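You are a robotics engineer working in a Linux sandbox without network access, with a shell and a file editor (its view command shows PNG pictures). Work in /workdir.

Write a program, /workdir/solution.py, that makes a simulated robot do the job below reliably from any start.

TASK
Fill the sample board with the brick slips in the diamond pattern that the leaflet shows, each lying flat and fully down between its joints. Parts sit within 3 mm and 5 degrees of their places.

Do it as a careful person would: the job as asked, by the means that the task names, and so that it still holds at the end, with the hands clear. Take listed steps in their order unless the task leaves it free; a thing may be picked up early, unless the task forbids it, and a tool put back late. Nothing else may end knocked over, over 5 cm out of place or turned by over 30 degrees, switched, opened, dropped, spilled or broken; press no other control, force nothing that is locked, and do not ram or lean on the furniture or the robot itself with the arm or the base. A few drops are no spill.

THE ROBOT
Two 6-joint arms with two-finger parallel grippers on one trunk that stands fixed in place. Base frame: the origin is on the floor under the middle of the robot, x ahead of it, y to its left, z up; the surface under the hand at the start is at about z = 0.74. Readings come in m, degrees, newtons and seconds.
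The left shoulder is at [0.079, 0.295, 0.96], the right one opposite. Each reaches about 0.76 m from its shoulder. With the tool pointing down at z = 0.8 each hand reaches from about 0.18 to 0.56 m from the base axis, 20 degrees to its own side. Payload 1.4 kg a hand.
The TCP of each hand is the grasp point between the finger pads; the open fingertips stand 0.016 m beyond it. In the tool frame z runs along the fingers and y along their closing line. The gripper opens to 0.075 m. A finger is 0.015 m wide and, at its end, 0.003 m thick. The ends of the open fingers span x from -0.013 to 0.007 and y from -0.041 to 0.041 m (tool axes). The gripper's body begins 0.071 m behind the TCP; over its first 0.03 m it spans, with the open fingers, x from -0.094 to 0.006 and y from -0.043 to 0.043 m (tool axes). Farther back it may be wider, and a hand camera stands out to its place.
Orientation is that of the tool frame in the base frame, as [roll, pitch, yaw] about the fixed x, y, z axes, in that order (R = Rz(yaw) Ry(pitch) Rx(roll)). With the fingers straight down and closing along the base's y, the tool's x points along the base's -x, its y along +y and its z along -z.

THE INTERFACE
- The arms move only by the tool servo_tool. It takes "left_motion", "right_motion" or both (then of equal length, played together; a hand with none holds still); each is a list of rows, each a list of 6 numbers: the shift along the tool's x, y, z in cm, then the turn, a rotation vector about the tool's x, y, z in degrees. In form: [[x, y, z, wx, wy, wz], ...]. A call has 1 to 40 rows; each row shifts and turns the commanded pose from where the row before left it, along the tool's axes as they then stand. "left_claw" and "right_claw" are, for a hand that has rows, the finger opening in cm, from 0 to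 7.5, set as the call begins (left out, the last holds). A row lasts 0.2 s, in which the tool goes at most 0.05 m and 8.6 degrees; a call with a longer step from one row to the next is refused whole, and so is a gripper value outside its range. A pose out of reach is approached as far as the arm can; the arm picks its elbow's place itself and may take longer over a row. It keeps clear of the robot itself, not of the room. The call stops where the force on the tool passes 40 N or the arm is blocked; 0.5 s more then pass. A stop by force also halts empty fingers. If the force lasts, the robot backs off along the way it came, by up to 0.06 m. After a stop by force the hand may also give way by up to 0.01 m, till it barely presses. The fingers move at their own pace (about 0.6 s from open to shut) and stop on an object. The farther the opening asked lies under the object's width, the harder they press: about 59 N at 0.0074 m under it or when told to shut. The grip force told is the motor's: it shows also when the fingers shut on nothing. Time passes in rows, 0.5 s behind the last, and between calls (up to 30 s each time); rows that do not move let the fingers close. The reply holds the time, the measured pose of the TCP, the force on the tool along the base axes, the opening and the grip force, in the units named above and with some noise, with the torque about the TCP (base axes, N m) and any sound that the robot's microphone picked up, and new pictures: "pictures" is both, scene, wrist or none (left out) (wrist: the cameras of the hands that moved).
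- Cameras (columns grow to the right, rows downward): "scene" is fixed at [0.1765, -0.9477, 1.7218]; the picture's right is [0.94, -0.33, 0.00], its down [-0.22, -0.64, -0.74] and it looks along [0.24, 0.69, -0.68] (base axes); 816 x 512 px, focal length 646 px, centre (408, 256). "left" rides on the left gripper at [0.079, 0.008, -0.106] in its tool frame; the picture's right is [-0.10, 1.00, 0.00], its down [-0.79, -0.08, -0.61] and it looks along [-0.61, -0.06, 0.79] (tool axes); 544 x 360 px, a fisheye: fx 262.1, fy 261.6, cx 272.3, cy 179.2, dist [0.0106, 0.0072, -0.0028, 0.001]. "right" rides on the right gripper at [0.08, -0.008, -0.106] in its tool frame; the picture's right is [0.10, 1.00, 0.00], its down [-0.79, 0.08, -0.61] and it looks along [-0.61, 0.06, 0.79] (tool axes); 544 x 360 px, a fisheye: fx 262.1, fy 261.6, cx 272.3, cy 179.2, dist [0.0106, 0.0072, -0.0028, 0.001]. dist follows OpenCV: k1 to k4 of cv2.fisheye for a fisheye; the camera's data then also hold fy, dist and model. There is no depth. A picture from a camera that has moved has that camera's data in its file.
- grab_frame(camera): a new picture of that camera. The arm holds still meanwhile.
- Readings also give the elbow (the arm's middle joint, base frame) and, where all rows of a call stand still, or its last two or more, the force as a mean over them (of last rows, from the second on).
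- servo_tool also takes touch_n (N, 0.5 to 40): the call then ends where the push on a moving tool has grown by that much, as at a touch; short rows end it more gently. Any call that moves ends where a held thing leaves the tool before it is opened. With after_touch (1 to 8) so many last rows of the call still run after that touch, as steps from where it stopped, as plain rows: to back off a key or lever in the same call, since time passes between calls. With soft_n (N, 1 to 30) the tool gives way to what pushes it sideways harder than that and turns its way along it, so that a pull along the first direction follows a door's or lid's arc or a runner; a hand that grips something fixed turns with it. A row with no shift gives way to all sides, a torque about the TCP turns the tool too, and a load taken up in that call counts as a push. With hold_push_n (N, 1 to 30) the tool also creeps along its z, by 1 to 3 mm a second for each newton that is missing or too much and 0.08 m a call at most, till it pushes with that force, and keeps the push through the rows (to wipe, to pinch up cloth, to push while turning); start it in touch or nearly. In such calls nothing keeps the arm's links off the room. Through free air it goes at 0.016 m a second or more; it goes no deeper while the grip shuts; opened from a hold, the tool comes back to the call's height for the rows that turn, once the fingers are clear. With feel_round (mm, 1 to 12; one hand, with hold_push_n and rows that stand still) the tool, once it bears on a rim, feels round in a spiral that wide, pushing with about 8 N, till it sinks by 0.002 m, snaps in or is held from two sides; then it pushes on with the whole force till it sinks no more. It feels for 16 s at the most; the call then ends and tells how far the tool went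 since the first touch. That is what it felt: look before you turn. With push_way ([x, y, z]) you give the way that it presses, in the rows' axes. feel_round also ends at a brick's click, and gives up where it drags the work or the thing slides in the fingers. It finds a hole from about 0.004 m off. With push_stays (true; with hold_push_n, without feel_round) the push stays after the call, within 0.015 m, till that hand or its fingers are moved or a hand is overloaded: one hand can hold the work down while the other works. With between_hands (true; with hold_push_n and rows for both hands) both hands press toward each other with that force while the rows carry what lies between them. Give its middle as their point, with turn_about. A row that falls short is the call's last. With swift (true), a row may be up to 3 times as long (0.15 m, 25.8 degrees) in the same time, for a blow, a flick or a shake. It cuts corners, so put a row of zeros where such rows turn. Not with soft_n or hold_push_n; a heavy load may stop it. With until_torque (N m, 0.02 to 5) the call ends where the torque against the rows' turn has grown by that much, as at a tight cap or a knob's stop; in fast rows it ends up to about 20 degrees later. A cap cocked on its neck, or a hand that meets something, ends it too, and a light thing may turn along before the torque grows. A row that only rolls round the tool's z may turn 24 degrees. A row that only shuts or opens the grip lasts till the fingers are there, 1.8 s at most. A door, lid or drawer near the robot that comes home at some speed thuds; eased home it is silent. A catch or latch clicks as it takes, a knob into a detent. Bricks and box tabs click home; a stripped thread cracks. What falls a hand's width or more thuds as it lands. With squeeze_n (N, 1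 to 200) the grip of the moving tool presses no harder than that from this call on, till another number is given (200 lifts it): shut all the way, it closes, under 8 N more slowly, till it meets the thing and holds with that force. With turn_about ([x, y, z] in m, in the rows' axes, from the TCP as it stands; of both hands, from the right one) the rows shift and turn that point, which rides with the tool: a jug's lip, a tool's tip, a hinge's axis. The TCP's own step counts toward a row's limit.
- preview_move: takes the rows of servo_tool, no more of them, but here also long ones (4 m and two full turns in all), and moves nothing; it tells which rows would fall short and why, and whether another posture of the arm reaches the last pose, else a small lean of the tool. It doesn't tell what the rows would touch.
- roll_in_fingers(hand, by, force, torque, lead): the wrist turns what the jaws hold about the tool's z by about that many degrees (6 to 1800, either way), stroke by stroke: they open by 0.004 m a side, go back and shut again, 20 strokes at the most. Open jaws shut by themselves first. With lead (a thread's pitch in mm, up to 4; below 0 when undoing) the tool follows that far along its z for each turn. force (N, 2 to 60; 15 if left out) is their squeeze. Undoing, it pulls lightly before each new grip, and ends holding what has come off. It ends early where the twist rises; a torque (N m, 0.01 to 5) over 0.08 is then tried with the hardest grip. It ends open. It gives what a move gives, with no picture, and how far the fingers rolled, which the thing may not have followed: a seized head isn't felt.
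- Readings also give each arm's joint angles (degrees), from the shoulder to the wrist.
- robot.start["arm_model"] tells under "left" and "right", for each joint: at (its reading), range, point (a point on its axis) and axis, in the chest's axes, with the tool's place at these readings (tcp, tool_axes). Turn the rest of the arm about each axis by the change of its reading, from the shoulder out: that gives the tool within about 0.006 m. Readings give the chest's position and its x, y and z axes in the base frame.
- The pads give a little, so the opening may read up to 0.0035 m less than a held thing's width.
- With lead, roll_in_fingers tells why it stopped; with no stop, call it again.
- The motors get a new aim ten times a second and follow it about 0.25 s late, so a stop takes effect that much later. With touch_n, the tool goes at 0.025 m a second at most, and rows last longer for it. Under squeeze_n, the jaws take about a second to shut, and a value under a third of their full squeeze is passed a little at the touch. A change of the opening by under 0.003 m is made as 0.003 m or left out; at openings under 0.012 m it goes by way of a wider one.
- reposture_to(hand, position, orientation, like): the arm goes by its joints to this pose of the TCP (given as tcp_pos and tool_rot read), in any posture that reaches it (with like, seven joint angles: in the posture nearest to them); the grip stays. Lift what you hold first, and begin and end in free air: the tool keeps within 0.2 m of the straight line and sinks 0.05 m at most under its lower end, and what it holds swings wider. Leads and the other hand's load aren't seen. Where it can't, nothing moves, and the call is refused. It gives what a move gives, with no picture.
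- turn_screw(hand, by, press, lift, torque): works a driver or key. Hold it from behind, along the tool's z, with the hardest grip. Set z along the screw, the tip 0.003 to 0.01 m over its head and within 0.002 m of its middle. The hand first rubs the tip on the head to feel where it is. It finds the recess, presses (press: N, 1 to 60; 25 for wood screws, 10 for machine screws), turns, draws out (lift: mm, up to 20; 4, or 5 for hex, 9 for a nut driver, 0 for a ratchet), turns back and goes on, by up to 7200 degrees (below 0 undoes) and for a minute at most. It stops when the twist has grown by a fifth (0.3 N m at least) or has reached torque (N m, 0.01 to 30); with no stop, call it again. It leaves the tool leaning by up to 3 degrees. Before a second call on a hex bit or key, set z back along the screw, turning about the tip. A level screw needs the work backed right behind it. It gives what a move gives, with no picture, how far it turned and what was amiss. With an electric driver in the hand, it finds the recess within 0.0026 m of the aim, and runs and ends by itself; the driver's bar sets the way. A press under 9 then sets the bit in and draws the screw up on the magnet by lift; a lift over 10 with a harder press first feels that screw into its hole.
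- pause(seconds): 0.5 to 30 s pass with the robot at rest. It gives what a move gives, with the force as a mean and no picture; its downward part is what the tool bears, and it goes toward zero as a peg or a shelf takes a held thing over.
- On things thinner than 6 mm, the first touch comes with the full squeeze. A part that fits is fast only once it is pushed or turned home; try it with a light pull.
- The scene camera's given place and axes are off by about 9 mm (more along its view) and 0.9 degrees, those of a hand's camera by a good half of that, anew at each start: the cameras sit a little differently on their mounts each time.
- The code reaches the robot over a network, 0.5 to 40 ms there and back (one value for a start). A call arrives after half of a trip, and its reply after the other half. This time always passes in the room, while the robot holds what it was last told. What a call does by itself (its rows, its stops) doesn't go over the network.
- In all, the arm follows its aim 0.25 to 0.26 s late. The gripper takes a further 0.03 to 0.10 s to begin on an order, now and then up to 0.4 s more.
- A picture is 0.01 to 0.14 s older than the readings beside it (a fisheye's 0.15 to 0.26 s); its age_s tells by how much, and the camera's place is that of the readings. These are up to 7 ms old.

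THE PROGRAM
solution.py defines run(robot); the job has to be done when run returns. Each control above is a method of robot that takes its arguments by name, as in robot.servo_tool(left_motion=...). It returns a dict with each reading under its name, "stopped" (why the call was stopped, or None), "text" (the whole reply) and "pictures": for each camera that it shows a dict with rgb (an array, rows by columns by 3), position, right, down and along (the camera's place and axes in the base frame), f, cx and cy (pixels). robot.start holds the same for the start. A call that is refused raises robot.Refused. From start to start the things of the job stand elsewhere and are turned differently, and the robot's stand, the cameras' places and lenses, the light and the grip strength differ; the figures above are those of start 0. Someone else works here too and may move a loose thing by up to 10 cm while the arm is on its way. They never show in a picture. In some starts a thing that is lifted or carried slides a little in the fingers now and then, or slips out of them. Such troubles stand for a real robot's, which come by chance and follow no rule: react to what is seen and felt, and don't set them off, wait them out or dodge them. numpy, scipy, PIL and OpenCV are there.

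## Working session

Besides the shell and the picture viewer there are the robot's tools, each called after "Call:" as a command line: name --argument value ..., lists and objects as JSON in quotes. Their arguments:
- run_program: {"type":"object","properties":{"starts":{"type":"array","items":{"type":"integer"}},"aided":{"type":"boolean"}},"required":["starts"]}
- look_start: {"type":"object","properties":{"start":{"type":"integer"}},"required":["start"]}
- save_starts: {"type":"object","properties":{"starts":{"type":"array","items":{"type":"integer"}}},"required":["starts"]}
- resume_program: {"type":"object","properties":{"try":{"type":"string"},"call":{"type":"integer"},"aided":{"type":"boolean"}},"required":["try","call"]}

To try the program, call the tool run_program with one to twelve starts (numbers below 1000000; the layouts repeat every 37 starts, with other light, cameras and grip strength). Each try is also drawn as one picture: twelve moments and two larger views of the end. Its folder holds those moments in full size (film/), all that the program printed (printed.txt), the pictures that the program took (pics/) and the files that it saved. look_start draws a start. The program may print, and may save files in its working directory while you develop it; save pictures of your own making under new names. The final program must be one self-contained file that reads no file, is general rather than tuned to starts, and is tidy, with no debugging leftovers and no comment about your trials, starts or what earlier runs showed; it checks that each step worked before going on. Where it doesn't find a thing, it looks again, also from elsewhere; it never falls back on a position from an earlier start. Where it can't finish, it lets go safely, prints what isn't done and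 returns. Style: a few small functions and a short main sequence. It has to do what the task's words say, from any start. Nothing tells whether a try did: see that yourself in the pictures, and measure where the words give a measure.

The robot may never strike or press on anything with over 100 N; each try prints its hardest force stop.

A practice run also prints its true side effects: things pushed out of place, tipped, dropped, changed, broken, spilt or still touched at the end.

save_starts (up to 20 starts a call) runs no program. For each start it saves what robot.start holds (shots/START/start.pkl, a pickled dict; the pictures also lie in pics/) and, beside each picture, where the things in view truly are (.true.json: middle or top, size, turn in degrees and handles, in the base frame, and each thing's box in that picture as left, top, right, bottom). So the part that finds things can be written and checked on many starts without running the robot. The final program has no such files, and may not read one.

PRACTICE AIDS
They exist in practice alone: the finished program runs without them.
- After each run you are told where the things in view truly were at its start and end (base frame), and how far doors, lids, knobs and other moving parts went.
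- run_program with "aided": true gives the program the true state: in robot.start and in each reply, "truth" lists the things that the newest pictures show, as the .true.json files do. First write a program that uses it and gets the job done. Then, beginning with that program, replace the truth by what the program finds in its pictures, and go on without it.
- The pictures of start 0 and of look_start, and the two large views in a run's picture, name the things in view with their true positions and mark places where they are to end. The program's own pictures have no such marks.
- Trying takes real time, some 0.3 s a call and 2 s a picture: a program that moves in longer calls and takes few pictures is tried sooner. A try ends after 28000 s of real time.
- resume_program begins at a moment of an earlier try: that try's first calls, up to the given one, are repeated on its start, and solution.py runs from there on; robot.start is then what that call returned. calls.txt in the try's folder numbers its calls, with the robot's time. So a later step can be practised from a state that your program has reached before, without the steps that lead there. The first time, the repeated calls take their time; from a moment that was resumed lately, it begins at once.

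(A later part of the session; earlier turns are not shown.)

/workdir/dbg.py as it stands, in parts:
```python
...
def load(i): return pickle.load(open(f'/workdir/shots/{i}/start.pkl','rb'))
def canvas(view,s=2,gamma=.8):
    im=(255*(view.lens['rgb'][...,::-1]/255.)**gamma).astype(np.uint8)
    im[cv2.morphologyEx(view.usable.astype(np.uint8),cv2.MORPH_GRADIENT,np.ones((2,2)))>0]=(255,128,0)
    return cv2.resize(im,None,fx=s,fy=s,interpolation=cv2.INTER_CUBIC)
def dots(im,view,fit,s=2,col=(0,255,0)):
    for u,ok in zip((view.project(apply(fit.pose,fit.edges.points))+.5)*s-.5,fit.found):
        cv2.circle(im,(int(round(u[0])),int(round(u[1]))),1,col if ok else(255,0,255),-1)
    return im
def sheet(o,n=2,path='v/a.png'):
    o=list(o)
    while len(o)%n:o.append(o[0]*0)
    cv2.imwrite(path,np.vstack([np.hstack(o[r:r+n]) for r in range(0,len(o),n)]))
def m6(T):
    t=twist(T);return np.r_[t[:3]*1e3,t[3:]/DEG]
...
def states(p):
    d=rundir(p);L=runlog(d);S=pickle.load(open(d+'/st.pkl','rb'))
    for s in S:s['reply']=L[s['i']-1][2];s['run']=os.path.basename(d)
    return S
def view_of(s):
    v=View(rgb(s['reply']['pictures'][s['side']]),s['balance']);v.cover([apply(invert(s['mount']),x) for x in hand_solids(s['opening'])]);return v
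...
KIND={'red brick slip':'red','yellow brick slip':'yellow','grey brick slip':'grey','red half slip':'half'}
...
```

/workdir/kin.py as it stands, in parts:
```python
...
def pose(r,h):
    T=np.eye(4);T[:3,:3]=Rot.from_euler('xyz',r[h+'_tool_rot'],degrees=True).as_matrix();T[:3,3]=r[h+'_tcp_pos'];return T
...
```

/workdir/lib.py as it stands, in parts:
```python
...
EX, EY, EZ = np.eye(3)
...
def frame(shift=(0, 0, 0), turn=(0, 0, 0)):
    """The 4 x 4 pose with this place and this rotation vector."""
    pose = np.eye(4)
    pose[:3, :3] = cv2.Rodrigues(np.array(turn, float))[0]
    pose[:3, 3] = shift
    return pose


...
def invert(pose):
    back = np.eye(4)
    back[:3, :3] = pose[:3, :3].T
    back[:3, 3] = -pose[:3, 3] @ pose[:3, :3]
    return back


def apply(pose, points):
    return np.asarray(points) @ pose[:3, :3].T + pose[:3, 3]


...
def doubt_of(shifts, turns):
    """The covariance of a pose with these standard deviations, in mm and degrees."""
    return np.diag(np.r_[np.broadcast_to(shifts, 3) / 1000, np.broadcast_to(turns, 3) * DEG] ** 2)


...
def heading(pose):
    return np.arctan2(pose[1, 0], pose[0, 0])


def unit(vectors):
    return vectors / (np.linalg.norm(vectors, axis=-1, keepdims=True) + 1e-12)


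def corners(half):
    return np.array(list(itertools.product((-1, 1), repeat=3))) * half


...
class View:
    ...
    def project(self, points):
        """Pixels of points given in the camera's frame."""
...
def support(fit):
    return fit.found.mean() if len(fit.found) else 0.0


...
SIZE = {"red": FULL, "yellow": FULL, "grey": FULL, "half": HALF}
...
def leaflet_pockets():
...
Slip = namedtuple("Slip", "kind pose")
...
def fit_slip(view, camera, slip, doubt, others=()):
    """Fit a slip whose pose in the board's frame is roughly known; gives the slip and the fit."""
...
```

```bash
cd /workdir && grep -v "  go\|board\|width\|held" runs/012_start19/trace.txt | cut -c1-150 | awk '!/scan/ || NR<12' | awk '$1<600' | head -170
```

```text
  6 first True 0.941 324
 12 scan 5 [('grey', -51, -282, -14, 0, 0, 85), ('red', 181, -302, -13, 0, 1, 0), ('half', 49, -381, -13, 0, 0, 91), ('red', -145, -416, -11, 0, 0, 79
 14 scan 6 [('red', 182, -305, -13, 0, 0, 0), ('half', 50, -384, -13, 0, 0, 90), ('half', 166, -401, -13, 0, 0, 108), ('grey', -53, -285, -14, -1, 0, 
 18 first True 0.931 231
 24 scan 12 [('half', 36, 383, -13, 0, 0, 102), ('grey', -30, 268, -13, 0, 0, 90), ('red', 42, 261, -13, 0, 0, 87), ('half', 115, 404, -12, 0, 0, 91),
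 26 scan 14 [('yellow', -36, 419, -13, 0, 0, 94), ('half', 38, 386, -13, 0, 0, 101), ('red', -137, 418, -13, 0, 0, 77), ('half', 119, 406, -12, 0, 0, 
 26 CHOSE yellow 0 -0.227 ('Carry', False, 'left', array([-36.4, 419.2, -12.5,   0.3,   0.2,  93.7]))
 28 scan 14 [('yellow', -41, 419, -13, 0, 0, 94), ('half', 34, 386, -13, 0, 0, 102), ('red', -141, 416, -12, 1, 0, 78), ('half', 114, 408, -14, 0, 0, 
 28 CHOSE yellow 0 -0.219 ('Carry', False, 'left', array([-40.6, 419. , -13. ,   0.5,  -0.4,  93.8]))
 35 setting [ 0.  0.  0.  0.  0.  0.] [  1.   -0.2  14.5 179.9  -0.1   0.9]
 43 off [ 0.4 -0.3 12.2  0.1  0.   0.2]
 44 DOWN -2.131 0
 47 CHECK yellow 0 0.000 True 0.921 76 [ 0.6 -0.7  0.4  1.1 -1.7 -0.5]
 47 CHOSE red 0 0.370 ('Carry', False, 'right', array([ 182.2, -305.2,  -12.8,    0.1,    0.3,    0.4]))
 50 CHOSE red 0 0.061 ('Carry', False, 'right', array([ 186.8, -304.3,  -15.4,   -0.2,   -0.3,    0.2]))
 57 setting [  0.    0.    0.   -0.1 -13.    0. ] [  1.7   0.1  14.3 176.   -0.5 -37.6]
 66 off [-0.3 -0.5 12.1 -0.1  0.   0.2]
 67 DOWN 1.475 0
 70 CHECK red 0 -0.110 True 1.000 76 [ 0.6  0.  -1.3 -0.3 -0.3  0.1]
 70 CHOSE red 0 -0.084 ('Carry', False, 'left', array([ 41.9, 260.9, -12.6,  -0.2,   0.2,  86.7]))
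 73 CHOSE red 0 -0.386 ('Carry', False, 'left', array([ 43.2, 258.3, -16.3,  -0.1,   0.1,  86.6]))
 80 setting [ 0.  0.  0. -0.  0.  0.] [  1.2  -0.3  11.7 180.   -0.2  -0.2]
 89 off [ 0.1 -0.5 11.8 -0.2  0.   0.1]
 90 DOWN -1.388 0
 93 CHECK red 0 0.110 True 0.961 76 [ 0.6 -0.3  0.5  0.2 -1.4 -0.8]
 93 CHOSE grey 1 -0.269 ('Carry', False, 'left', array([134.6, 281.8, -17. ,   0.7,   0.1,  77.1]))
 95 CHOSE grey 1 -0.568 ('Carry', False, 'left', array([133.9, 284. , -15. ,   0. ,   0.1,  76.8]))
102 setting [ 0.  0.  0.  0.  0. -0.] [  2.4  -0.1  13.1 179.9  -0.6   0.7]
110 off [-0.2  0.6 13.4  0.1  0.   0.1]
111 DOWN 0.067 0
114 CHECK grey 1 -0.055 True 0.934 76 [-0.4  0.3 -2.2 -0.1 -0.3 -0.2]
114 CHOSE grey 1 0.060 ('Carry', False, 'left', array([-30. , 267.6, -12.6,   0.1,   0. ,  90.2]))
116 CHOSE grey 1 -0.246 ('Carry', False, 'left', array([-27.2, 265.8, -15.5,  -0.1,   0.2,  90.2]))
123 setting [ 0.  0.  0.  0.  0. -0.] [   0.8   -0.2   13.  -180.    -0.1   -0.6]
132 off [ 0.3  0.6 12.7  0.1 -0.1 -0. ]
133 DOWN 0.141 0
136 CHECK grey 1 0.055 False 0.987 75 [-0.  -0.6 -0.2 -4.7  0.5 -0.3]
138 CHOSE nudge 0.000 [-0.2 -0.6  0. ]
140 CHOSE nudge 0.000 [-0.3 -0.3  0. ]
146 CHECK grey 1 0.055 True 0.961 76 [-0.  -0.  -1.5  1.1  0.1 -0.1]
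146 CHOSE half 1 -0.340 ('Carry', False, 'right', array([ 169.9, -402.4,  -15. ,   -0.3,    0. ,  108. ]))
149 CHOSE half 1 -0.639 ('Carry', False, 'right', array([ 169.4, -399.2,  -16.8,    0. ,    0.1,  108.3]))
156 setting [ 0.   0.   0.   2.2  2.7  0. ] [  -1.8    0.2   14.  -179.9    0.1   -2.4]
167 off [ 1.6 -1.2 13.2 -0.4 -0.3 -0.1]
168 DOWN -0.063 0
171 CHECK half 1 -0.137 True 1.000 48 [-0.7 -0.6 -0.2  0.  -0.1 -0.2]
171 CHOSE half 1 -0.228 ('Carry', False, 'left', array([113.9, 407.6, -14.4,   0.4,  -0. ,  91. ]))
174 CHOSE half 1 -0.539 ('Carry', False, 'left', array([119.5, 403.7, -13. ,   0.4,  -0.3,  90.7]))
181 setting [ 0.  0.  0.  0.  0.  0.] [   2.3    0.    14.3  179.9    0.2    2.9]
192 off [ 0.5  0.4 12.5  0.1 -0.1  0. ]
193 DOWN -0.130 0
196 CHECK half 1 0.138 True 0.979 48 [ 0.9 -0.7  0.6  0.3 -1.2 -0.2]
196 CHOSE grey 2 0.106 ('Carry', False, 'right', array([ -52.9, -285. ,  -14.3,   -0.7,   -0.3,   84.8]))
199 CHOSE grey 2 -0.409 ('Carry', False, 'right', array([  54.3, -272.9,  -15.3,    0.4,    0.2,   72.6]))
201 CHOSE grey 2 -0.410 ('Carry', False, 'right', array([  55.2, -269.4,  -15. ,   -0. ,    0. ,   72.4]))
208 setting [  0.    0.    0.    2.2  18.2   0. ] [   2.4    0.3   13.8 -180.    -0.2   -0.9]
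217 off [ 0.2 -0.3 13.7 -0.2 -0.  -0.1]
218 DOWN -0.014 0
221 CHECK grey 2 -0.110 True 0.947 76 [ 0.9  0.1 -1.3 -1.   0.3  0.3]
221 CHOSE grey 2 0.828 ('Carry', False, 'right', array([ -46.8, -281.3,  -14.8,   -0.4,   -1. ,   84.9]))
223 CHOSE grey 2 0.529 ('Carry', False, 'right', array([ -47. , -280.8,  -14.7,    0.1,   -0.3,   84.8]))
230 setting [   0.     0.     0.    -0.6 -180.     0. ] [ -1.2   0.2  16.9 175.9  -0.3 -37.6]
232 GONE
236 CHOSE grey 2 0.440 ('Carry', False, 'right', array([  -2.5, -235.7,  -12.9,   -0.1,   -0.1,   84.7]))
238 CHOSE grey 2 0.438 ('Carry', False, 'right', array([  -1.7, -234.4,  -14.2,    0.5,   -0.8,   85.2]))
245 setting [   0.    -0.     0.     5.5 -179.9    0. ] [   0.2    0.3   15.  -175.4   -1.2   39. ]
254 off [-0.3 -0.1 12.8  0.2  0.1  0. ]
255 DOWN 4.809 0
264 off [ 0.3  0.4 13.   0.1 -0.  -0. ]
265 DOWN 3.038 1
268 CHECK grey 2 0.110 True 0.986 74 [ 1.2 -0.1 -2.3 -0.6 -0.8  0.2]
268 CHOSE grey 3 4.072 ('Slide', False, 'right', array([-132.7, -284.7,  -13.1,   -0.3,   -0.3,   93.3]))
270 CHOSE grey 3 4.097 ('Slide', False, 'right', array([-129.9, -286.2,  -13.7,   -0.1,    0.1,   93.5]))
277 CHOSE grey 3 -0.172 ('Carry', False, 'right', array([ -64.2, -289.6,  -12.5,    0. ,   -0. ,   94.1]))
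279 CHOSE grey 3 -0.173 ('Carry', False, 'right', array([ -63.4, -290.1,  -13.5,   -0.2,    0.1,   93.8]))
286 setting [ 0.   0.   0.   0.4 -0.3  0. ] [   0.6    0.3   13.8  179.8    0.     2.2]
294 off [-0.1  0.3 11.6  0.1  0.2 -0. ]
295 DOWN 0.500 0
298 CHECK grey 3 -0.055 True 0.947 76 [ 0.5  0.1 -1.2 -0.1  0.5  0.2]
298 SEARCH
335 CHOSE grey 3 0.090 ('Carry', False, 'right', array([ -44.8, -447.8,  -12.6,   -0. ,    0. ,   59.3]))
338 CHOSE grey 3 -0.208 ('Carry', False, 'right', array([ -46.1, -445.6,  -14.2,   -0. ,    0.2,   59.4]))
345 setting [ 0.   0.   0.  -5.  44.6  0. ] [  0.7  -0.1  14.  179.8   0.1   1.9]
347 GONE
351 CHOSE half 3 -0.103 ('Carry', False, 'right', array([  51.4, -381.9,  -13.3,    0. ,    0.1,   90.4]))
353 CHOSE half 3 -0.408 ('Carry', False, 'right', array([  54.2, -384.3,  -13. ,   -0.4,    0.3,   90. ]))
360 setting [ 0.   0.   0.   1.9  1.2  0. ] [   1.1    0.1   14.1  179.9    0.1    0.9]
368 off [ 0.3 -0.6 13.1 -0.1 -0.2  0.2]
369 DOWN 0.412 0
372 CHECK half 3 -0.137 True 1.000 48 [-0.2 -0.1  0.  -0.1 -0.1  0.1]
372 CHOSE half 3 -0.078 ('Carry', False, 'left', array([ 39. , 383.1, -13.3,  -0. ,  -0. , 101.5]))
375 CHOSE half 3 -0.379 ('Carry', False, 'left', array([ 39.6, 381.9, -13.4,  -0.2,   0.2, 101.6]))
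382 setting [ 0.  0.  0. -0.  0. -0.] [   0.9   -0.1   13.8 -180.    -0.    -1.2]
391 off [ 0.1 -0.4 12.9 -0.1 -0.   0.2]
392 DOWN -0.173 0
395 CHECK half 3 0.138 True 0.979 48 [ 0.5 -0.7 -0.2 -0.  -0.7  0.1]
395 CHOSE yellow 4 6.271 ('Slide', False, 'left', array([-140.4,  273.3,  -14.7,   -0.2,    0.3,   99.9]))
397 ASIDE
399 CHOSE yellow 4 6.271 ('Slide', False, 'left', array([-139.2,  272.7,  -11.7,   -0. ,    0.1,   99. ]))
407 CHOSE yellow 4 2.555 ('Carry', False, 'left', array([-85.8, 273.6, -12.3,   0.1,   0.1,  99. ]))
409 CHOSE yellow 4 2.556 ('Carry', False, 'left', array([-86.2, 272.2, -13.5,  -0.3,   0.4,  99.1]))
416 setting [-0.  -3.7  7.9 20.   0.  -0. ] [   0.3   -0.1   14.1 -178.9   -0.2   18.8]
426 off [-0.4  4.2 12.2 -0.   0.2 -0. ]
427 DOWN -0.146 0
430 CHECK yellow 4 0.000 True 0.986 70 [-0.1  0.2 -0.5  0.1  0.1 -0.2]
430 CHOSE red 4 8.053 ('Slide', False, 'right', array([-142.1, -419.3,  -13.8,   -0.5,    0.3,   78.9]))
433 ASIDE
435 CHOSE red 4 8.144 ('Slide', False, 'right', array([-141. , -416.9,  -12. ,   -0. ,    0. ,   78.9]))
446 CHOSE red 4 3.214 ('Carry', False, 'right', array([ -65.5, -409.2,  -12.5,    0. ,    0.2,   89.6]))
448 CHOSE red 4 3.213 ('Carry', False, 'right', array([ -65. , -412.3,  -12.5,   -0.4,    0.4,   89.1]))
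455 NOPICK
459 CHOSE red 4 3.216 ('Carry', False, 'right', array([ -66.3, -410.2,  -12.6,   -1. ,   -0.3,   90.7]))
460 STOPPED stopped in row 9 (right hand): the arm was blocked (arm near the robot's body); the commanded pose is now the measured one
461 CHOSE red 4 3.217 ('Carry', False, 'right', array([ -66.8, -411.6,  -12.5,   -0.8,   -0.4,   90.6]))
463 CHOSE red 4 3.218 ('Carry', False, 'right', array([ -67.2, -411.8,  -12.8,   -0.4,    0.5,   90.2]))
470 setting [  0.   -3.7   7.9  34.3 -14.2  -2.5] [  1.6   0.2  13.8 178.9  -0.2 -18.9]
481 off [ 1.4 -5.8 11.8 -0.3 -0.2 -0.2]
482 DOWN 1.579 0
485 CHECK red 4 -0.110 True 1.000 71 [ 0.2 -0.2 -0.1 -0.2 -0.5  0.1]
485 CHOSE red 4 8.285 ('Slide', False, 'left', array([-136.4,  413. ,  -14.2,   -0.1,    0.3,   77.5]))
488 CHOSE red 4 8.361 ('Slide', False, 'left', array([-136.4,  411.4,  -11.2,    0. ,    0. ,   77.4]))
495 CHOSE red 4 2.537 ('Carry', False, 'left', array([-76.6, 371.6, -13.1,  -0. ,  -0. ,  74.8]))
497 CHOSE red 4 2.539 ('Carry', False, 'left', array([-77.6, 373.3, -14.1,   0.2,  -0.3,  75.2]))
504 setting [ 0.  -3.7  7.9 20.  -0.  -0. ] [  1.   -0.2  14.5 179.1  -0.  -18.3]
513 off [-0.7  4.3 11.6  0.1  0.1 -0.2]
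514 DOWN 0.827 0
517 CHECK red 4 0.110 True 0.986 70 [-0.3  0.6 -0.8 -0.1  0.2  0.1]
517 INSPECT
519 CHECK grey 1 0.055 False 0.973 74 [-0.4 -1.8 -1.3 -3.7 -1.4  0.7]
519 CHECK half 1 0.138 False 0.944 36 [ 0.  -0.1 -0.   0.1 -0.1  0.1]
519 CHECK grey 2 0.110 False 0.983 58 [ 0.1 -0.9  2.8 -3.1  0.2 -0. ]
519 CHECK red 4 0.110 False 1.000 60 [ 0.2  0.3 -0.5  0.4  0.5  0.1]
521 CHECK red 0 0.110 False 0.983 60 [-0.  -0.1 -0.1 -0.1  0.2 -0.2]
521 CHECK grey 1 0.055 False 0.984 62 [-0.3  0.3 -1.3 -0.4 -0.3 -0.1]
521 CHECK half 1 0.138 True 0.880 50 [-0.1 -0.6  0.3  0.3  0.2  0.2]
521 CHECK grey 2 0.110 False 0.987 75 [-0.1  0.4 -2.5 -3.3 -0.3  0.2]
521 CHECK half 3 0.138 True 0.960 50 [ 0.4  0.2 -1.2  0.  -0.7 -0.1]
523 CHECK red 0 -0.110 True 0.974 78 [ 0.2 -0.3 -0.8  0.2 -0.3  0. ]
523 CHECK grey 1 -0.055 True 0.948 77 [-0.6  0.1 -1.9  1.9  0.2 -0.2]
523 CHECK half 1 -0.137 True 0.980 50 [-0.2  0.1 -0.  -0.5 -0.3 -0. ]
523 CHECK grey 2 0.110 False 1.000 75 [ 2.6 -0.1 -2.6 -0.4 -3.3 -0.2]
523 CHECK red 4 0.110 True 0.987 78 [ 0.4  1.4 -1.1  0.1  0.   0.3]
526 CHECK grey 3 -0.055 True 1.000 76 [ 0.3  0.  -1.1  0.4 -0.   0.1]
526 CHECK half 3 -0.137 True 0.950 40 [-0.2  0.4  0.2 -0.3 -0.1  0. ]
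526 CHECK red 4 -0.110 True 1.000 76 [ 0.3 -0.3  0.7  0.2  0.4  0.3]
528 CHECK yellow 0 0.000 True 0.974 78 [-0.2 -0.1  0.3 -0.2 -0.2  0.1]
530 CHECK red 0 0.110 True 0.974 78 [ 0.4 -0.2 -0.9  0.6 -0.2 -0.1]
530 CHECK grey 1 0.055 True 0.987 75 [ 0.3  0.1 -1.8  2.6 -1.   0.1]
530 CHECK grey 2 -0.110 True 1.000 76 [-1.1  0.6 -0.2 -0.4  1.6  0.4]
530 DOUBTED grey 2 0.110
533 DOUBTED yellow 4 0.000
535 CHOSE nudge 0.000 [-1.   0.4  0. ]
537 CHOSE nudge 0.000 [-2. -0. -0.]
543 CHECK grey 2 0.110 False 0.859 78 [-0.2 -1.8  0.8 -4.6 -1.5  0.6]
545 CHOSE nudge 0.000 [-0.7  0.5  0. ]
547 CHOSE nudge 0.000 [-1.3 -0.1 -0. ]
553 CHECK grey 2 0.110 True 0.908 76 [-0.1 -1.4  1.5 -3.  -1.6  0.5]
553 CHOSE grey 3 0.008 ('Carry', False, 'right', array([  -3.9, -351.5,  -12.9,   -0.4,    0.1,   88.9]))
556 CHOSE grey 3 -0.289 ('Carry', False, 'right', array([  -5.7, -350.9,  -14. ,   -0.2,    0.1,   88.9]))
563 setting [ 0.   0.   0.   0.9  0.2  0. ] [   0.4    0.2   13.6 -180.    -0.4   -0.6]
572 off [ 0.5 -0.2 11.9  0.   0.1 -0.3]
573 DOWN 1.137 0
576 CHECK grey 3 0.055 True 0.974 76 [ 0.4  0.1 -0.4  0.1 -0.3  0.1]
576 CHOSE nudge inf [-0.4 -0.   0. ]
576 CHOSE yellow 4 inf None
576 SEARCH
```

```bash
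cd /workdir && cat > t.py <<'E'
from dbg import *
S=states('012_start4');o=[]
for s in S:
    if s['who']=='regard' and s['i'] in(346,352,428,434,535,548):
        v=view_of(s);h=Slip(*s['held']);cam=s['cam0'];turn=np.kron(np.eye(2),h.pose[:3,:3])
        for sp in(((3,.5,2),(.6,3,.5)),((5,1.5,4),(2,5,2))):
            sl,f=fit_slip(v,cam,Slip(h.kind,cam@invert(s['mount'])@h.pose),turn.T@doubt_of(*sp)@turn)
            print(s['i'],support(f),m6(invert(h.pose)@s['mount']@f.pose))
        im=dots(canvas(v,3),v,f,3);o.append(im[380:1000,480:1160])
sheet(o,3)
E
python t.py
```

```text
346 0.7111111111111111 [ 1.02  0.05 -1.63  0.02  0.8  -0.06]
346 0.8863636363636364 [-2.53 -0.74 -3.92  0.11  1.92 -0.07]
352 0.8888888888888888 [-0.43 -0.1  -0.27  0.03  0.12  0.01]
352 0.8888888888888888 [-0.53 -0.15 -0.36  0.02  0.16  0.01]
428 0.34782608695652173 [ 3.69 -0.   -3.89 -0.2   0.05 -0.03]
428 0.8723404255319149 [ 1.62  0.38 -5.93 -4.17 -1.28 -0.71]
434 0.4418604651162791 [ 2.19  0.02 -3.82  0.26 -1.29  0.1 ]
434 0.4883720930232558 [ 3.27  0.08 -4.1   0.38 -4.66  0.4 ]
535 0.5205479452054794 [-0.24  0.22 -2.41  0.21 -1.16 -0.8 ]
535 0.875 [-0.97  0.33 -2.13  5.74  0.54 -1.68]
548 0.5972222222222222 [-0.9  -0.13 -3.42  0.36 -0.47 -1.14]
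548 0.7638888888888888 [-0.97  0.3  -2.21  5.31  0.54 -1.61]
```

View /workdir/v/a.png

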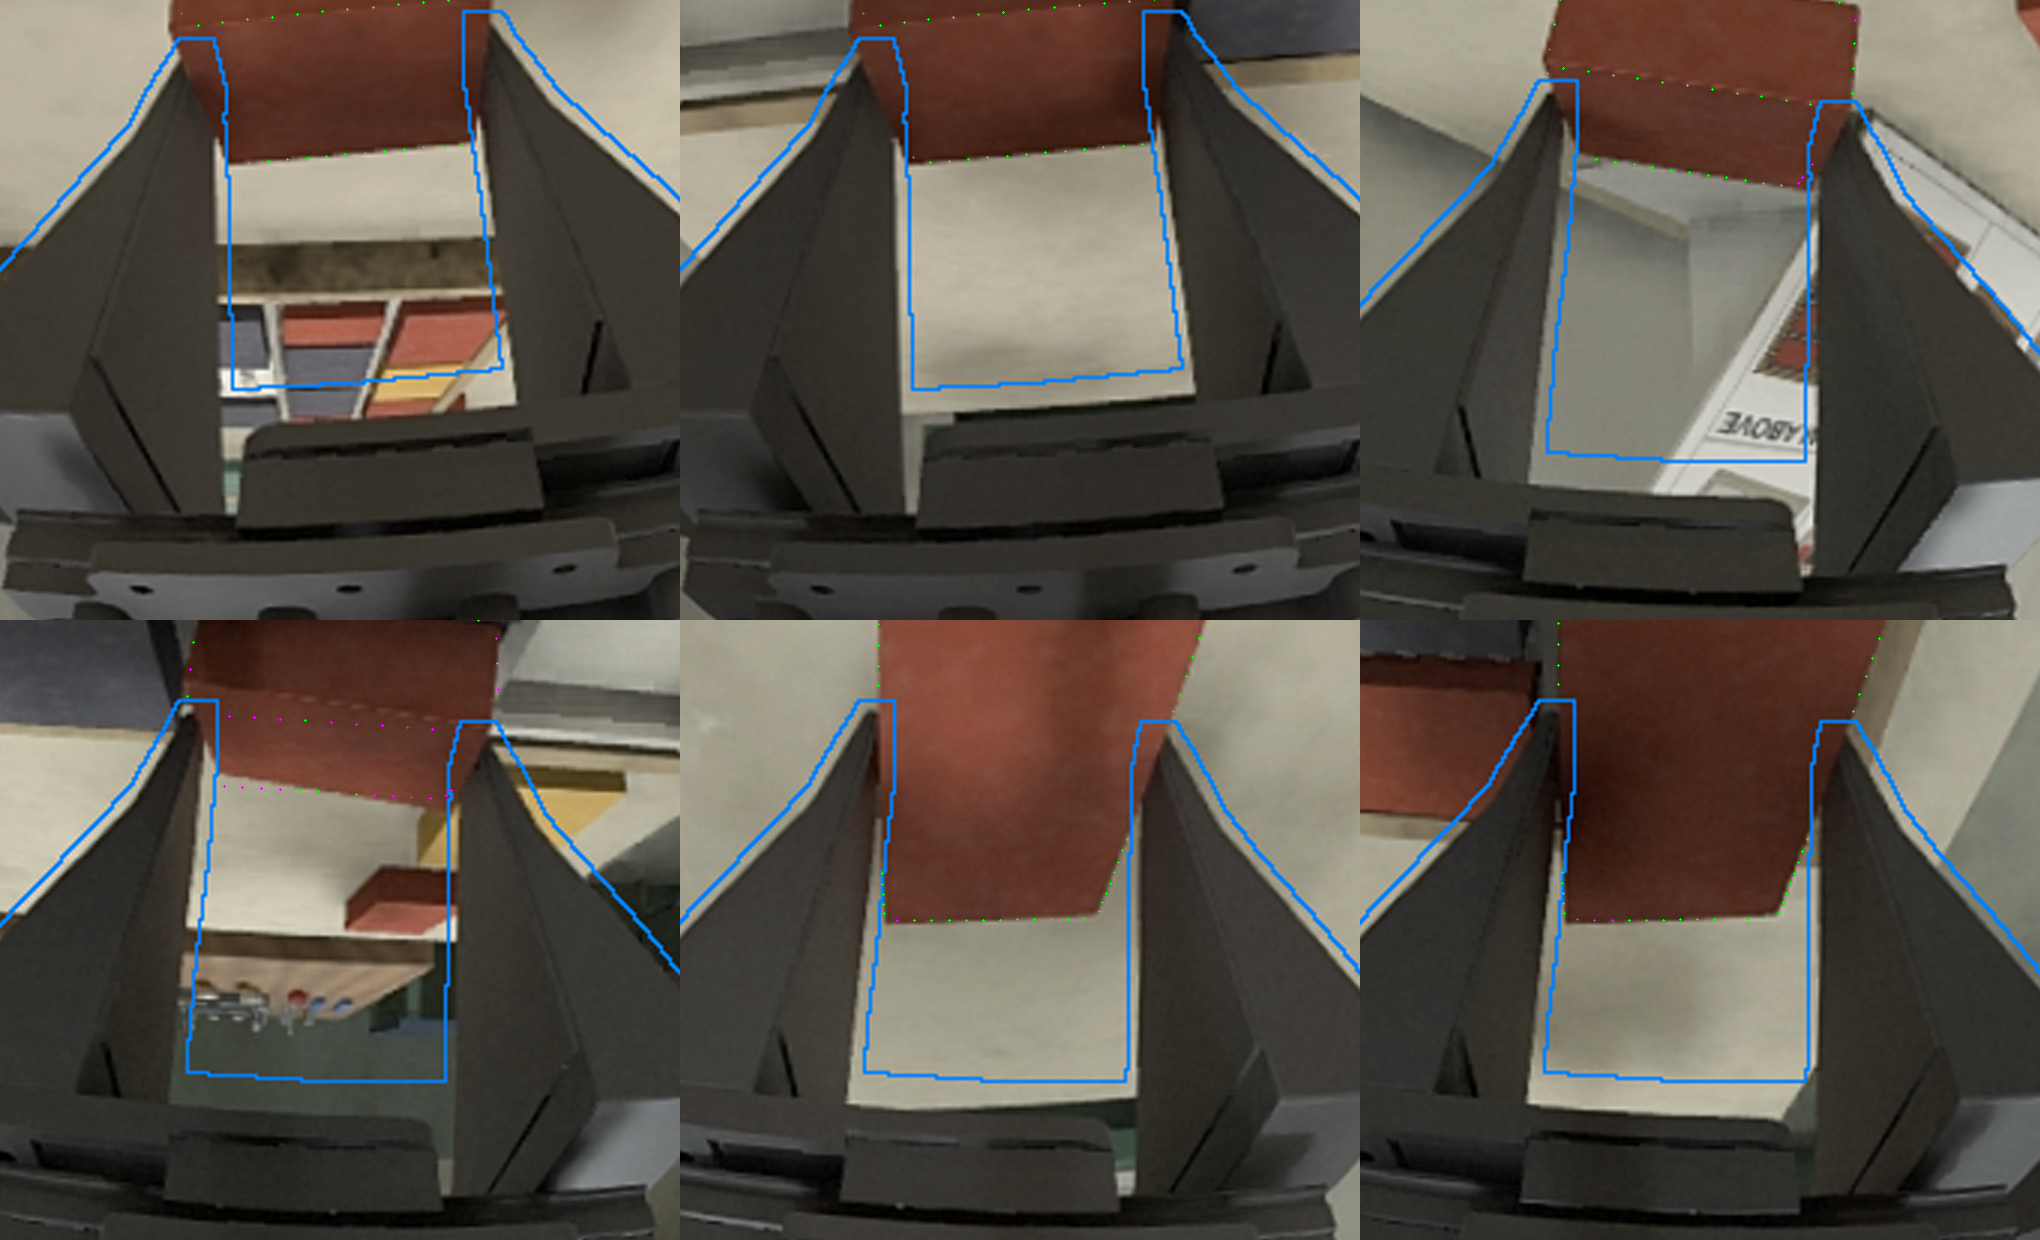

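```bash
cd /workdir && cat > t.py <<'E'
from dbg import *
S=states('012_start4')
s=[s for s in S if s['i']==352][0]
for t in s['reply']['truth']:print(t)
print(json.load(open('shots/4/pics/000_scene.true.json')) if os.path.exists('shots/4/pics/000_scene.true.json') else os.listdir('shots/4'))
E
python t.py | cut -c1-1500; python -c "
import pickle;b=pickle.load(open('/workdir/boards.pkl','rb'));print(type(b));print(b[4] if 4 in b else b)" | head -20
```

```text
{'name': 'red brick slip', 'centre': [0.599, -0.249, 0.75], 'size': [0.1, 0.05, 0.02], 'yaw': -89.0, 'tilt': 0, 'foot_top_z': [0.74, 0.76]}
{'name': 'yellow brick slip', 'centre': [0.546, 0.0, 0.762], 'size': [0.1, 0.05, 0.02], 'yaw': -90.0, 'tilt': 0, 'foot_top_z': [0.752, 0.772]}
{'name': 'red brick slip', 'centre': [0.545, -0.109, 0.762], 'size': [0.1, 0.05, 0.02], 'yaw': -90.0, 'tilt': 0, 'foot_top_z': [0.752, 0.772]}
{'name': 'red half slip', 'centre': [0.676, -0.335, 0.75], 'size': [0.045, 0.05, 0.02], 'yaw': -125.0, 'tilt': 0, 'foot_top_z': [0.74, 0.76]}
{'name': 'grey brick slip', 'centre': [0.426, 0.11, 0.762], 'size': [0.1, 0.05, 0.02], 'yaw': -90.0, 'tilt': 0, 'foot_top_z': [0.752, 0.772]}
{'name': 'grey brick slip', 'centre': [0.426, -0.109, 0.762], 'size': [0.1, 0.05, 0.02], 'yaw': 90.0, 'tilt': 0, 'foot_top_z': [0.752, 0.772]}
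{'name': 'red half slip', 'centre': [0.486, 0.138, 0.762], 'size': [0.045, 0.05, 0.02], 'yaw': -90.0, 'tilt': 0, 'foot_top_z': [0.752, 0.772]}
{'name': 'grey brick slip', 'centre': [0.366, -0.054, 0.762], 'size': [0.1, 0.05, 0.02], 'yaw': 90.0, 'tilt': 0, 'foot_top_z': [0.752, 0.772]}
{'name': 'grey brick slip', 'centre': [0.486, -0.055, 0.762], 'size': [0.1, 0.05, 0.02], 'yaw': 90.0, 'tilt': 0, 'foot_top_z': [0.752, 0.772]}
{'name': 'red half slip', 'centre': [0.486, -0.137, 0.762], 'size': [0.045, 0.05, 0.02], 'yaw': -90.0, 'tilt': 0, 'foot_top_z': [0.752, 0.772]}
{'name': 'grey brick slip', 'centre': [0.485, 0.055, 0.762], 'size': [0.1, 0.05, 0.02], 'yaw': -90.0, 'tilt': 0, 'foot_top_z': [0.752, 0.772]}
{'name': 'grey brick slip', 'centre': [0.365, 0.055, 0.762], 'size': [0.1, 0.05, 0.02], 'yaw': 90.0, 'tilt': 0, 'foot_top_z': [0.752, 0.772]}
{'name': 'red half slip', 'centre': [0.366, -0.132, 0.786], 'size': [0.045, 0.05, 0.02], 'yaw': -89.0, 'tilt': 2, 'foot_top_z': [0.775, 0.797]}
{'name': 'red brick slip', 'centre': [0.546, 0.11, 0.762], 'size': [0.1, 0.05, 0.02], 'yaw': 90.0, 'tilt': 0, 'foot_top_z': [0.752, 0.772]}
{'name': 'yellow brick slip', 'centre': [0.297, 0.263, 0.75], 'size': [0.1, 0.05, 0.02], 'yaw': -90.0, 'tilt': 0, 'foot_top_z': [0.74, 0.76]}
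{'name': 'red brick slip', 'centre': [0.307, 0.446, 0.75], 'size': [0.1, 0.05, 0.02], 'yaw': -96.0, 'tilt': 0, 'foot_top_z': [0.74, 0.76]}
{'time_s': 0.0, 'things': [{'name': 'red brick slip', 'centre': [0.599, -0.249, 0.75], 'size': [0.1, 0.05, 0.02], 'yaw': -89.0, 'tilt': 0, 'foot_top_z': [0.74, 0.76], 'box': [475, 286, 525, 335]}, {'name': 'yellow brick slip', 'centre': [0.394, 0.437, 0.75], 'size': [0.1, 0.05, 0.02], 'yaw': -103.0, 'tilt': 0, 'foot_top_z': [0.74, 0.76], 'box': [305, 139, 319, 166]}, {'name': 'red brick slip', 'centre': [0.283, -0.409, 0.75], 'size': [0.1, 0.05, 0.02], 'yaw': -94.0, 'tilt': 0, 'foot_top_z': [0.74, 0.76], 'box': [329, 388, 374, 453]}, {'name': 'red half slip', 'centre': [0.676, -0.335, 0.75], 'size': [0.045, 0.05, 0.02], 'yaw': -125.0, 'tilt': 0, 'foot_top_z': [0.74, 0.76], 'box': [544, 316, 578, 347]}, {'name': 'grey brick slip', 'centre': [0.38, 0.266, 0.75], 'size': [0.1, 0.05, 0.02], 'yaw': -83.0, 'tilt': 0, 'foot_top_z': [0.74, 0.76], 'box': [301, 172, 337, 203]}, {'name': 'grey brick slip', 'centre': [0.395, -0.262, 0.75], 'size': [0.1, 0.05, 0.02], 'yaw': -89.0, 'tilt': 0, 'foot_top_z': [0.74, 0.76], 'box': [370, 313, 417, 366]}, {'name': 'red half slip', 'centre': [0.56, 0.395, 0.75], 'size': [0.045, 0.05, 0.02], 'yaw': -79.0, 'tilt': 0, 'foot_top_z': [0.74, 0.76], 'box': [365, 140, 392, 159]}, {'name': 'grey brick slip', 'centre': [0.359, -0.392, 0.75], 'size': [0.1, 0.05, 0.02], 'yaw': -90.0, 'tilt': 0, 'foot_top_z': [0.74, 0.76], 'box': [372, 369, 422, 431]}, {'name': 'grey brick slip', 'centre': [0.512, -0.254, 0.75], 'size': [0.1, 0.05, 0.02], 'yaw': -63.0, 'tilt'
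<class 'dict'>
[array([ 4.15331294e-01, -3.80019192e-03,  7.61988245e-01, -2.45853310e-01,
       -7.25545164e-01, -1.92715155e+00,  1.61101303e+02]), array([ 4.29397588e-01,  6.39678787e-03,  7.66939945e-01, -5.01577160e-01,
        1.59885324e-02,  2.97661357e+00,  1.35982773e+02])]
```

```bash
cd /workdir && cat >> dbg.py <<'E'
def true_board(S):
    "true board pose from the seated slips in the truth"
    P=leaflet_pockets();B=S[-1]['board'];A=[];Q=[]
    T={tuple(t['centre']) for s in S[-12:] for t in s['reply'].get('truth',[]) if abs(t['centre'][2]-.762)<.0006 and t['tilt']==0}
    for c in T:
        q=apply(invert(B),c);p=min(P,key=lambda p:np.linalg.norm(p.middle[:2]-q[:2]))
        if np.linalg.norm(p.middle[:2]-q[:2])<.025:A.append(complex(*p.middle[:2]));Q.append(complex(*c[:2]))
    A,Q=np.array(A),np.array(Q);r=((Q-Q.mean())*(A-A.mean()).conj()).sum();r/=abs(r);o=Q.mean()-r*A.mean()
    return frame((o.real,o.imag,.762),EZ*np.angle(r))
def truth_near(s,B,kind,p):
    T=[(t,apply(invert(B),t['centre'])) for t in s['reply'].get('truth',[]) if KIND.get(t['name'])==kind]
    return min(T,key=lambda a:np.linalg.norm(a[1]-p)) if T else (None,None)
E
cat > ev2.py <<'E'
from dbg import *
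import sys
np.set_printoptions(precision=1,suppress=True,linewidth=200,sign=' ',floatmode='fixed')
R=[]
for p in sys.argv[1:]:
    S=states(p);B=true_board(S);last=-9
    for s in S:
        if s['who']!='regard':continue
        h=Slip(*s['held']);cam=s['cam'];g=cam@invert(s['mount'])@h.pose
        if abs(g[1,3])>.17 or g[2,3]>.025:continue
        t,c=truth_near(s,B,h.kind,g[:3,3])
        if t is None:continue
        v=view_of(s);turn=np.kron(np.eye(2),h.pose[:3,:3])
        sl,f=fit_slip(v,cam,Slip(h.kind,g),turn.T@doubt_of((3,1,2),(3,3,1))@turn)
        hand=cam@invert(s['mount']);e=(sl.pose[:3,3]-c)*1e3
        lean=np.degrees(np.arcsin(hand[2,0]));yaw=np.degrees(heading(hand))
        ax=unit(hand[:3,0]*(1,1,0));e=np.r_[e@ax,e@np.cross(EZ,ax),e[2]]
        print(s['run'][-7:],s['i'],s['side'][0],'%6s'%h.kind,'lean %3.0f yaw %4.0f'%(lean,yaw),'%.2f'%support(f),'err(hand x,y,z)',e);R.append((h.kind,e))
for k in SIZE:
    X=np.array([e for kk,e in R if kk==k]);print(k,len(X),X.mean(0),X.std(0))
E
python ev2.py '010*' 012_start4 012_start19
```

```text
_start3 26 l yellow lean -12 yaw   90 0.97 err(hand x,y,z) [ 0.2  0.1 -2.3]
_start3 55 r    red lean  25 yaw   90 1.00 err(hand x,y,z) [ 0.6 -0.0 -3.3]
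_start3 73 l    red lean   0 yaw   90 0.89 err(hand x,y,z) [-0.1 -0.4 -3.3]
_start3 95 r   grey lean   1 yaw  -89 0.96 err(hand x,y,z) [-0.3  0.9 -2.4]
_start3 117 l   grey lean   1 yaw   90 0.86 err(hand x,y,z) [ 0.1 -1.0 -1.9]
_start3 145 r   half lean -11 yaw  -90 0.85 err(hand x,y,z) [-1.0  0.4 -3.1]
_start3 165 l   half lean   2 yaw   90 1.00 err(hand x,y,z) [-0.1 -1.0 -1.9]
_start3 185 r   grey lean   5 yaw  -89 0.94 err(hand x,y,z) [ 0.2  0.4 -2.9]
_start3 210 r   grey lean -23 yaw  -91 0.82 err(hand x,y,z) [-1.5  0.4 -2.1]
_start3 219 r   grey lean -23 yaw  -90 0.77 err(hand x,y,z) [-1.9  0.5 -2.6]
_start3 237 r   grey lean  12 yaw  -90 0.96 err(hand x,y,z) [ 0.4  0.8 -2.4]
_start3 264 l   grey lean  14 yaw   91 0.98 err(hand x,y,z) [ 0.2 -0.1 -1.9]
_start3 285 r   half lean   0 yaw  -90 0.98 err(hand x,y,z) [-0.7  0.8 -2.4]
_start3 310 l   half lean  13 yaw   90 1.00 err(hand x,y,z) [ 0.3 -0.3 -1.7]
_start3 328 l yellow lean  -0 yaw   90 1.00 err(hand x,y,z) [ 0.6  0.1 -0.4]
_start3 345 l    red lean   2 yaw   90 1.00 err(hand x,y,z) [-0.0 -0.5  0.2]
_start3 364 r    red lean -13 yaw  -91 0.84 err(hand x,y,z) [-1.7  0.6 -1.3]
_start4 80 l yellow lean  24 yaw  -90 1.00 err(hand x,y,z) [ 0.1  0.7 -3.4]
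_start4 105 r    red lean   1 yaw   89 1.00 err(hand x,y,z) [-0.0 -0.6 -2.6]
_start4 130 l    red lean   0 yaw  -90 0.99 err(hand x,y,z) [-0.5  0.8 -2.7]
_start4 152 r   grey lean -12 yaw  -90 0.90 err(hand x,y,z) [-1.1  0.7 -2.0]
_start4 176 l   grey lean   1 yaw   90 0.84 err(hand x,y,z) [-0.2 -0.6 -1.8]
_start4 211 r   half lean   2 yaw   90 0.98 err(hand x,y,z) [-1.3 -0.8 -3.2]
_start4 234 l   half lean   1 yaw   91 1.00 err(hand x,y,z) [-0.4 -0.5 -2.1]
_start4 257 r   grey lean   3 yaw  -90 0.99 err(hand x,y,z) [-0.2  0.9 -1.4]
_start4 281 l   grey lean   1 yaw   90 0.91 err(hand x,y,z) [-0.2  0.0 -2.3]
_start4 305 r   grey lean   0 yaw  -90 0.91 err(hand x,y,z) [-0.9  0.5 -1.7]
_start4 329 r   grey lean   1 yaw  -90 0.97 err(hand x,y,z) [-0.5  0.1 -2.1]
_start4 352 l   half lean -22 yaw   90 0.91 err(hand x,y,z) [-5.1 -1.1 -4.9]
_start4 364 l   half lean -22 yaw   90 0.89 err(hand x,y,z) [-4.8 -0.3 -5.2]
_start4 374 l   half lean -22 yaw   90 0.87 err(hand x,y,z) [-5.1 -1.3 -3.7]
_start4 401 r   half lean  13 yaw   90 1.00 err(hand x,y,z) [-0.3 -0.1 -1.8]
_start4 434 r   half lean -33 yaw  -90 0.45 err(hand x,y,z) [-1.8  2.0  0.4]
_start4 442 r   half lean -32 yaw  -91 0.82 err(hand x,y,z) [-1.8  0.4 -1.9]
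_start4 446 r   half lean -33 yaw  -90 0.75 err(hand x,y,z) [-0.6  0.7 -2.2]
_start4 454 r   half lean -32 yaw  -91 0.71 err(hand x,y,z) [-1.8  0.4 -2.0]
_start4 458 r   half lean -33 yaw  -90 0.46 err(hand x,y,z) [-1.4  1.9 -0.2]
_start4 483 l yellow lean   0 yaw   90 1.00 err(hand x,y,z) [-0.1  0.1 -0.5]
_start4 505 l    red lean -12 yaw   90 1.00 err(hand x,y,z) [-0.5  0.5 -0.7]
_start4 516 l    red lean -12 yaw   90 1.00 err(hand x,y,z) [-0.4  0.4 -0.6]
_start4 542 r    red lean -12 yaw  -90 0.88 err(hand x,y,z) [-0.9 -0.2 -0.8]
_start4 552 r    red lean -12 yaw  -90 0.92 err(hand x,y,z) [-1.2  0.4 -0.7]
_start4 562 r    red lean -12 yaw  -89 0.86 err(hand x,y,z) [-0.6  0.2 -1.1]
start19 41 l yellow lean   5 yaw   90 1.00 err(hand x,y,z) [ 0.0 -0.4 -3.1]
start19 63 r    red lean -24 yaw  -91 0.84 err(hand x,y,z) [-1.6 -0.2 -2.9]
start19 86 l    red lean   0 yaw   90 0.90 err(hand x,y,z) [-0.7 -0.8 -3.3]
start19 108 l   grey lean   2 yaw   90 0.96 err(hand x,y,z) [-0.3 -0.5 -2.3]
start19 129 l   grey lean  -0 yaw   90 0.79 err(hand x,y,z) [-0.5 -1.2 -2.0]
start19 162 r   half lean   0 yaw  -90 0.85 err(hand x,y,z) [-0.6  0.1 -1.8]
start19 188 l   half lean   1 yaw   90 1.00 err(hand x,y,z) [-1.2 -1.3 -2.8]
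start19 214 r   grey lean  -0 yaw  -90 0.88 err(hand x,y,z) [-0.8  0.8 -2.2]
start19 251 r   grey lean -25 yaw  -89 0.73 err(hand x,y,z) [-3.1  0.2 -2.6]
start19 262 r   grey lean -25 yaw  -89 0.70 err(hand x,y,z) [-4.5 -0.3 -3.5]
start19 292 r   grey lean   0 yaw  -89 0.84 err(hand x,y,z) [-0.6  1.0 -2.1]
start19 366 r   half lean  -0 yaw  -90 0.88 err(hand x,y,z) [-0.5  0.3 -0.9]
start19 388 l   half lean   1 yaw   90 0.98 err(hand x,y,z) [-0.9 -0.5 -2.7]
start19 422 l yellow lean -11 yaw   95 0.83 err(hand x,y,z) [ 0.3 -0.1 -0.9]
start19 570 r   grey lean   0 yaw  -89 0.88 err(hand x,y,z) [-0.4  0.5 -1.3]
red 13 [-0.6  0.0 -1.8] [ 0.6  0.5  1.2]
yellow 6 [ 0.2  0.1 -1.8] [ 0.2  0.3  1.2]
grey 20 [-0.8  0.2 -2.2] [ 1.2  0.6  0.5]
half 19 [-1.5 -0.0 -2.3] [ 1.6  0.9  1.3]
```

```bash
cd /workdir && cat > t.py <<'E'
from dbg import *
S=states('012_start4')+states('012_start19');o=[]
for s in S:
    if s['who']=='regard' and (s['run'][-2:],s['i']) in(('t4',352),('t4',428),('19',262),('19',188)):
        v=view_of(s);h=Slip(*s['held']);cam=s['cam0'];turn=np.kron(np.eye(2),h.pose[:3,:3])
        sl,f=fit_slip(v,cam,Slip(h.kind,cam@invert(s['mount'])@h.pose),turn.T@doubt_of((3,1,2),(3,3,1))@turn)
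        u=v.project(apply(f.pose,corners(SIZE[h.kind])));c=((u.min(0)+u.max(0))/2*6).astype(int)
        im=dots(canvas(v,6,.6),v,f,6);im=cv2.copyMakeBorder(im,500,500,500,500,0);o.append(im[c[1]+100:c[1]+900,c[0]+50:c[0]+950])
sheet(o,2)
E
python t.py
```

```text
(no output)
```

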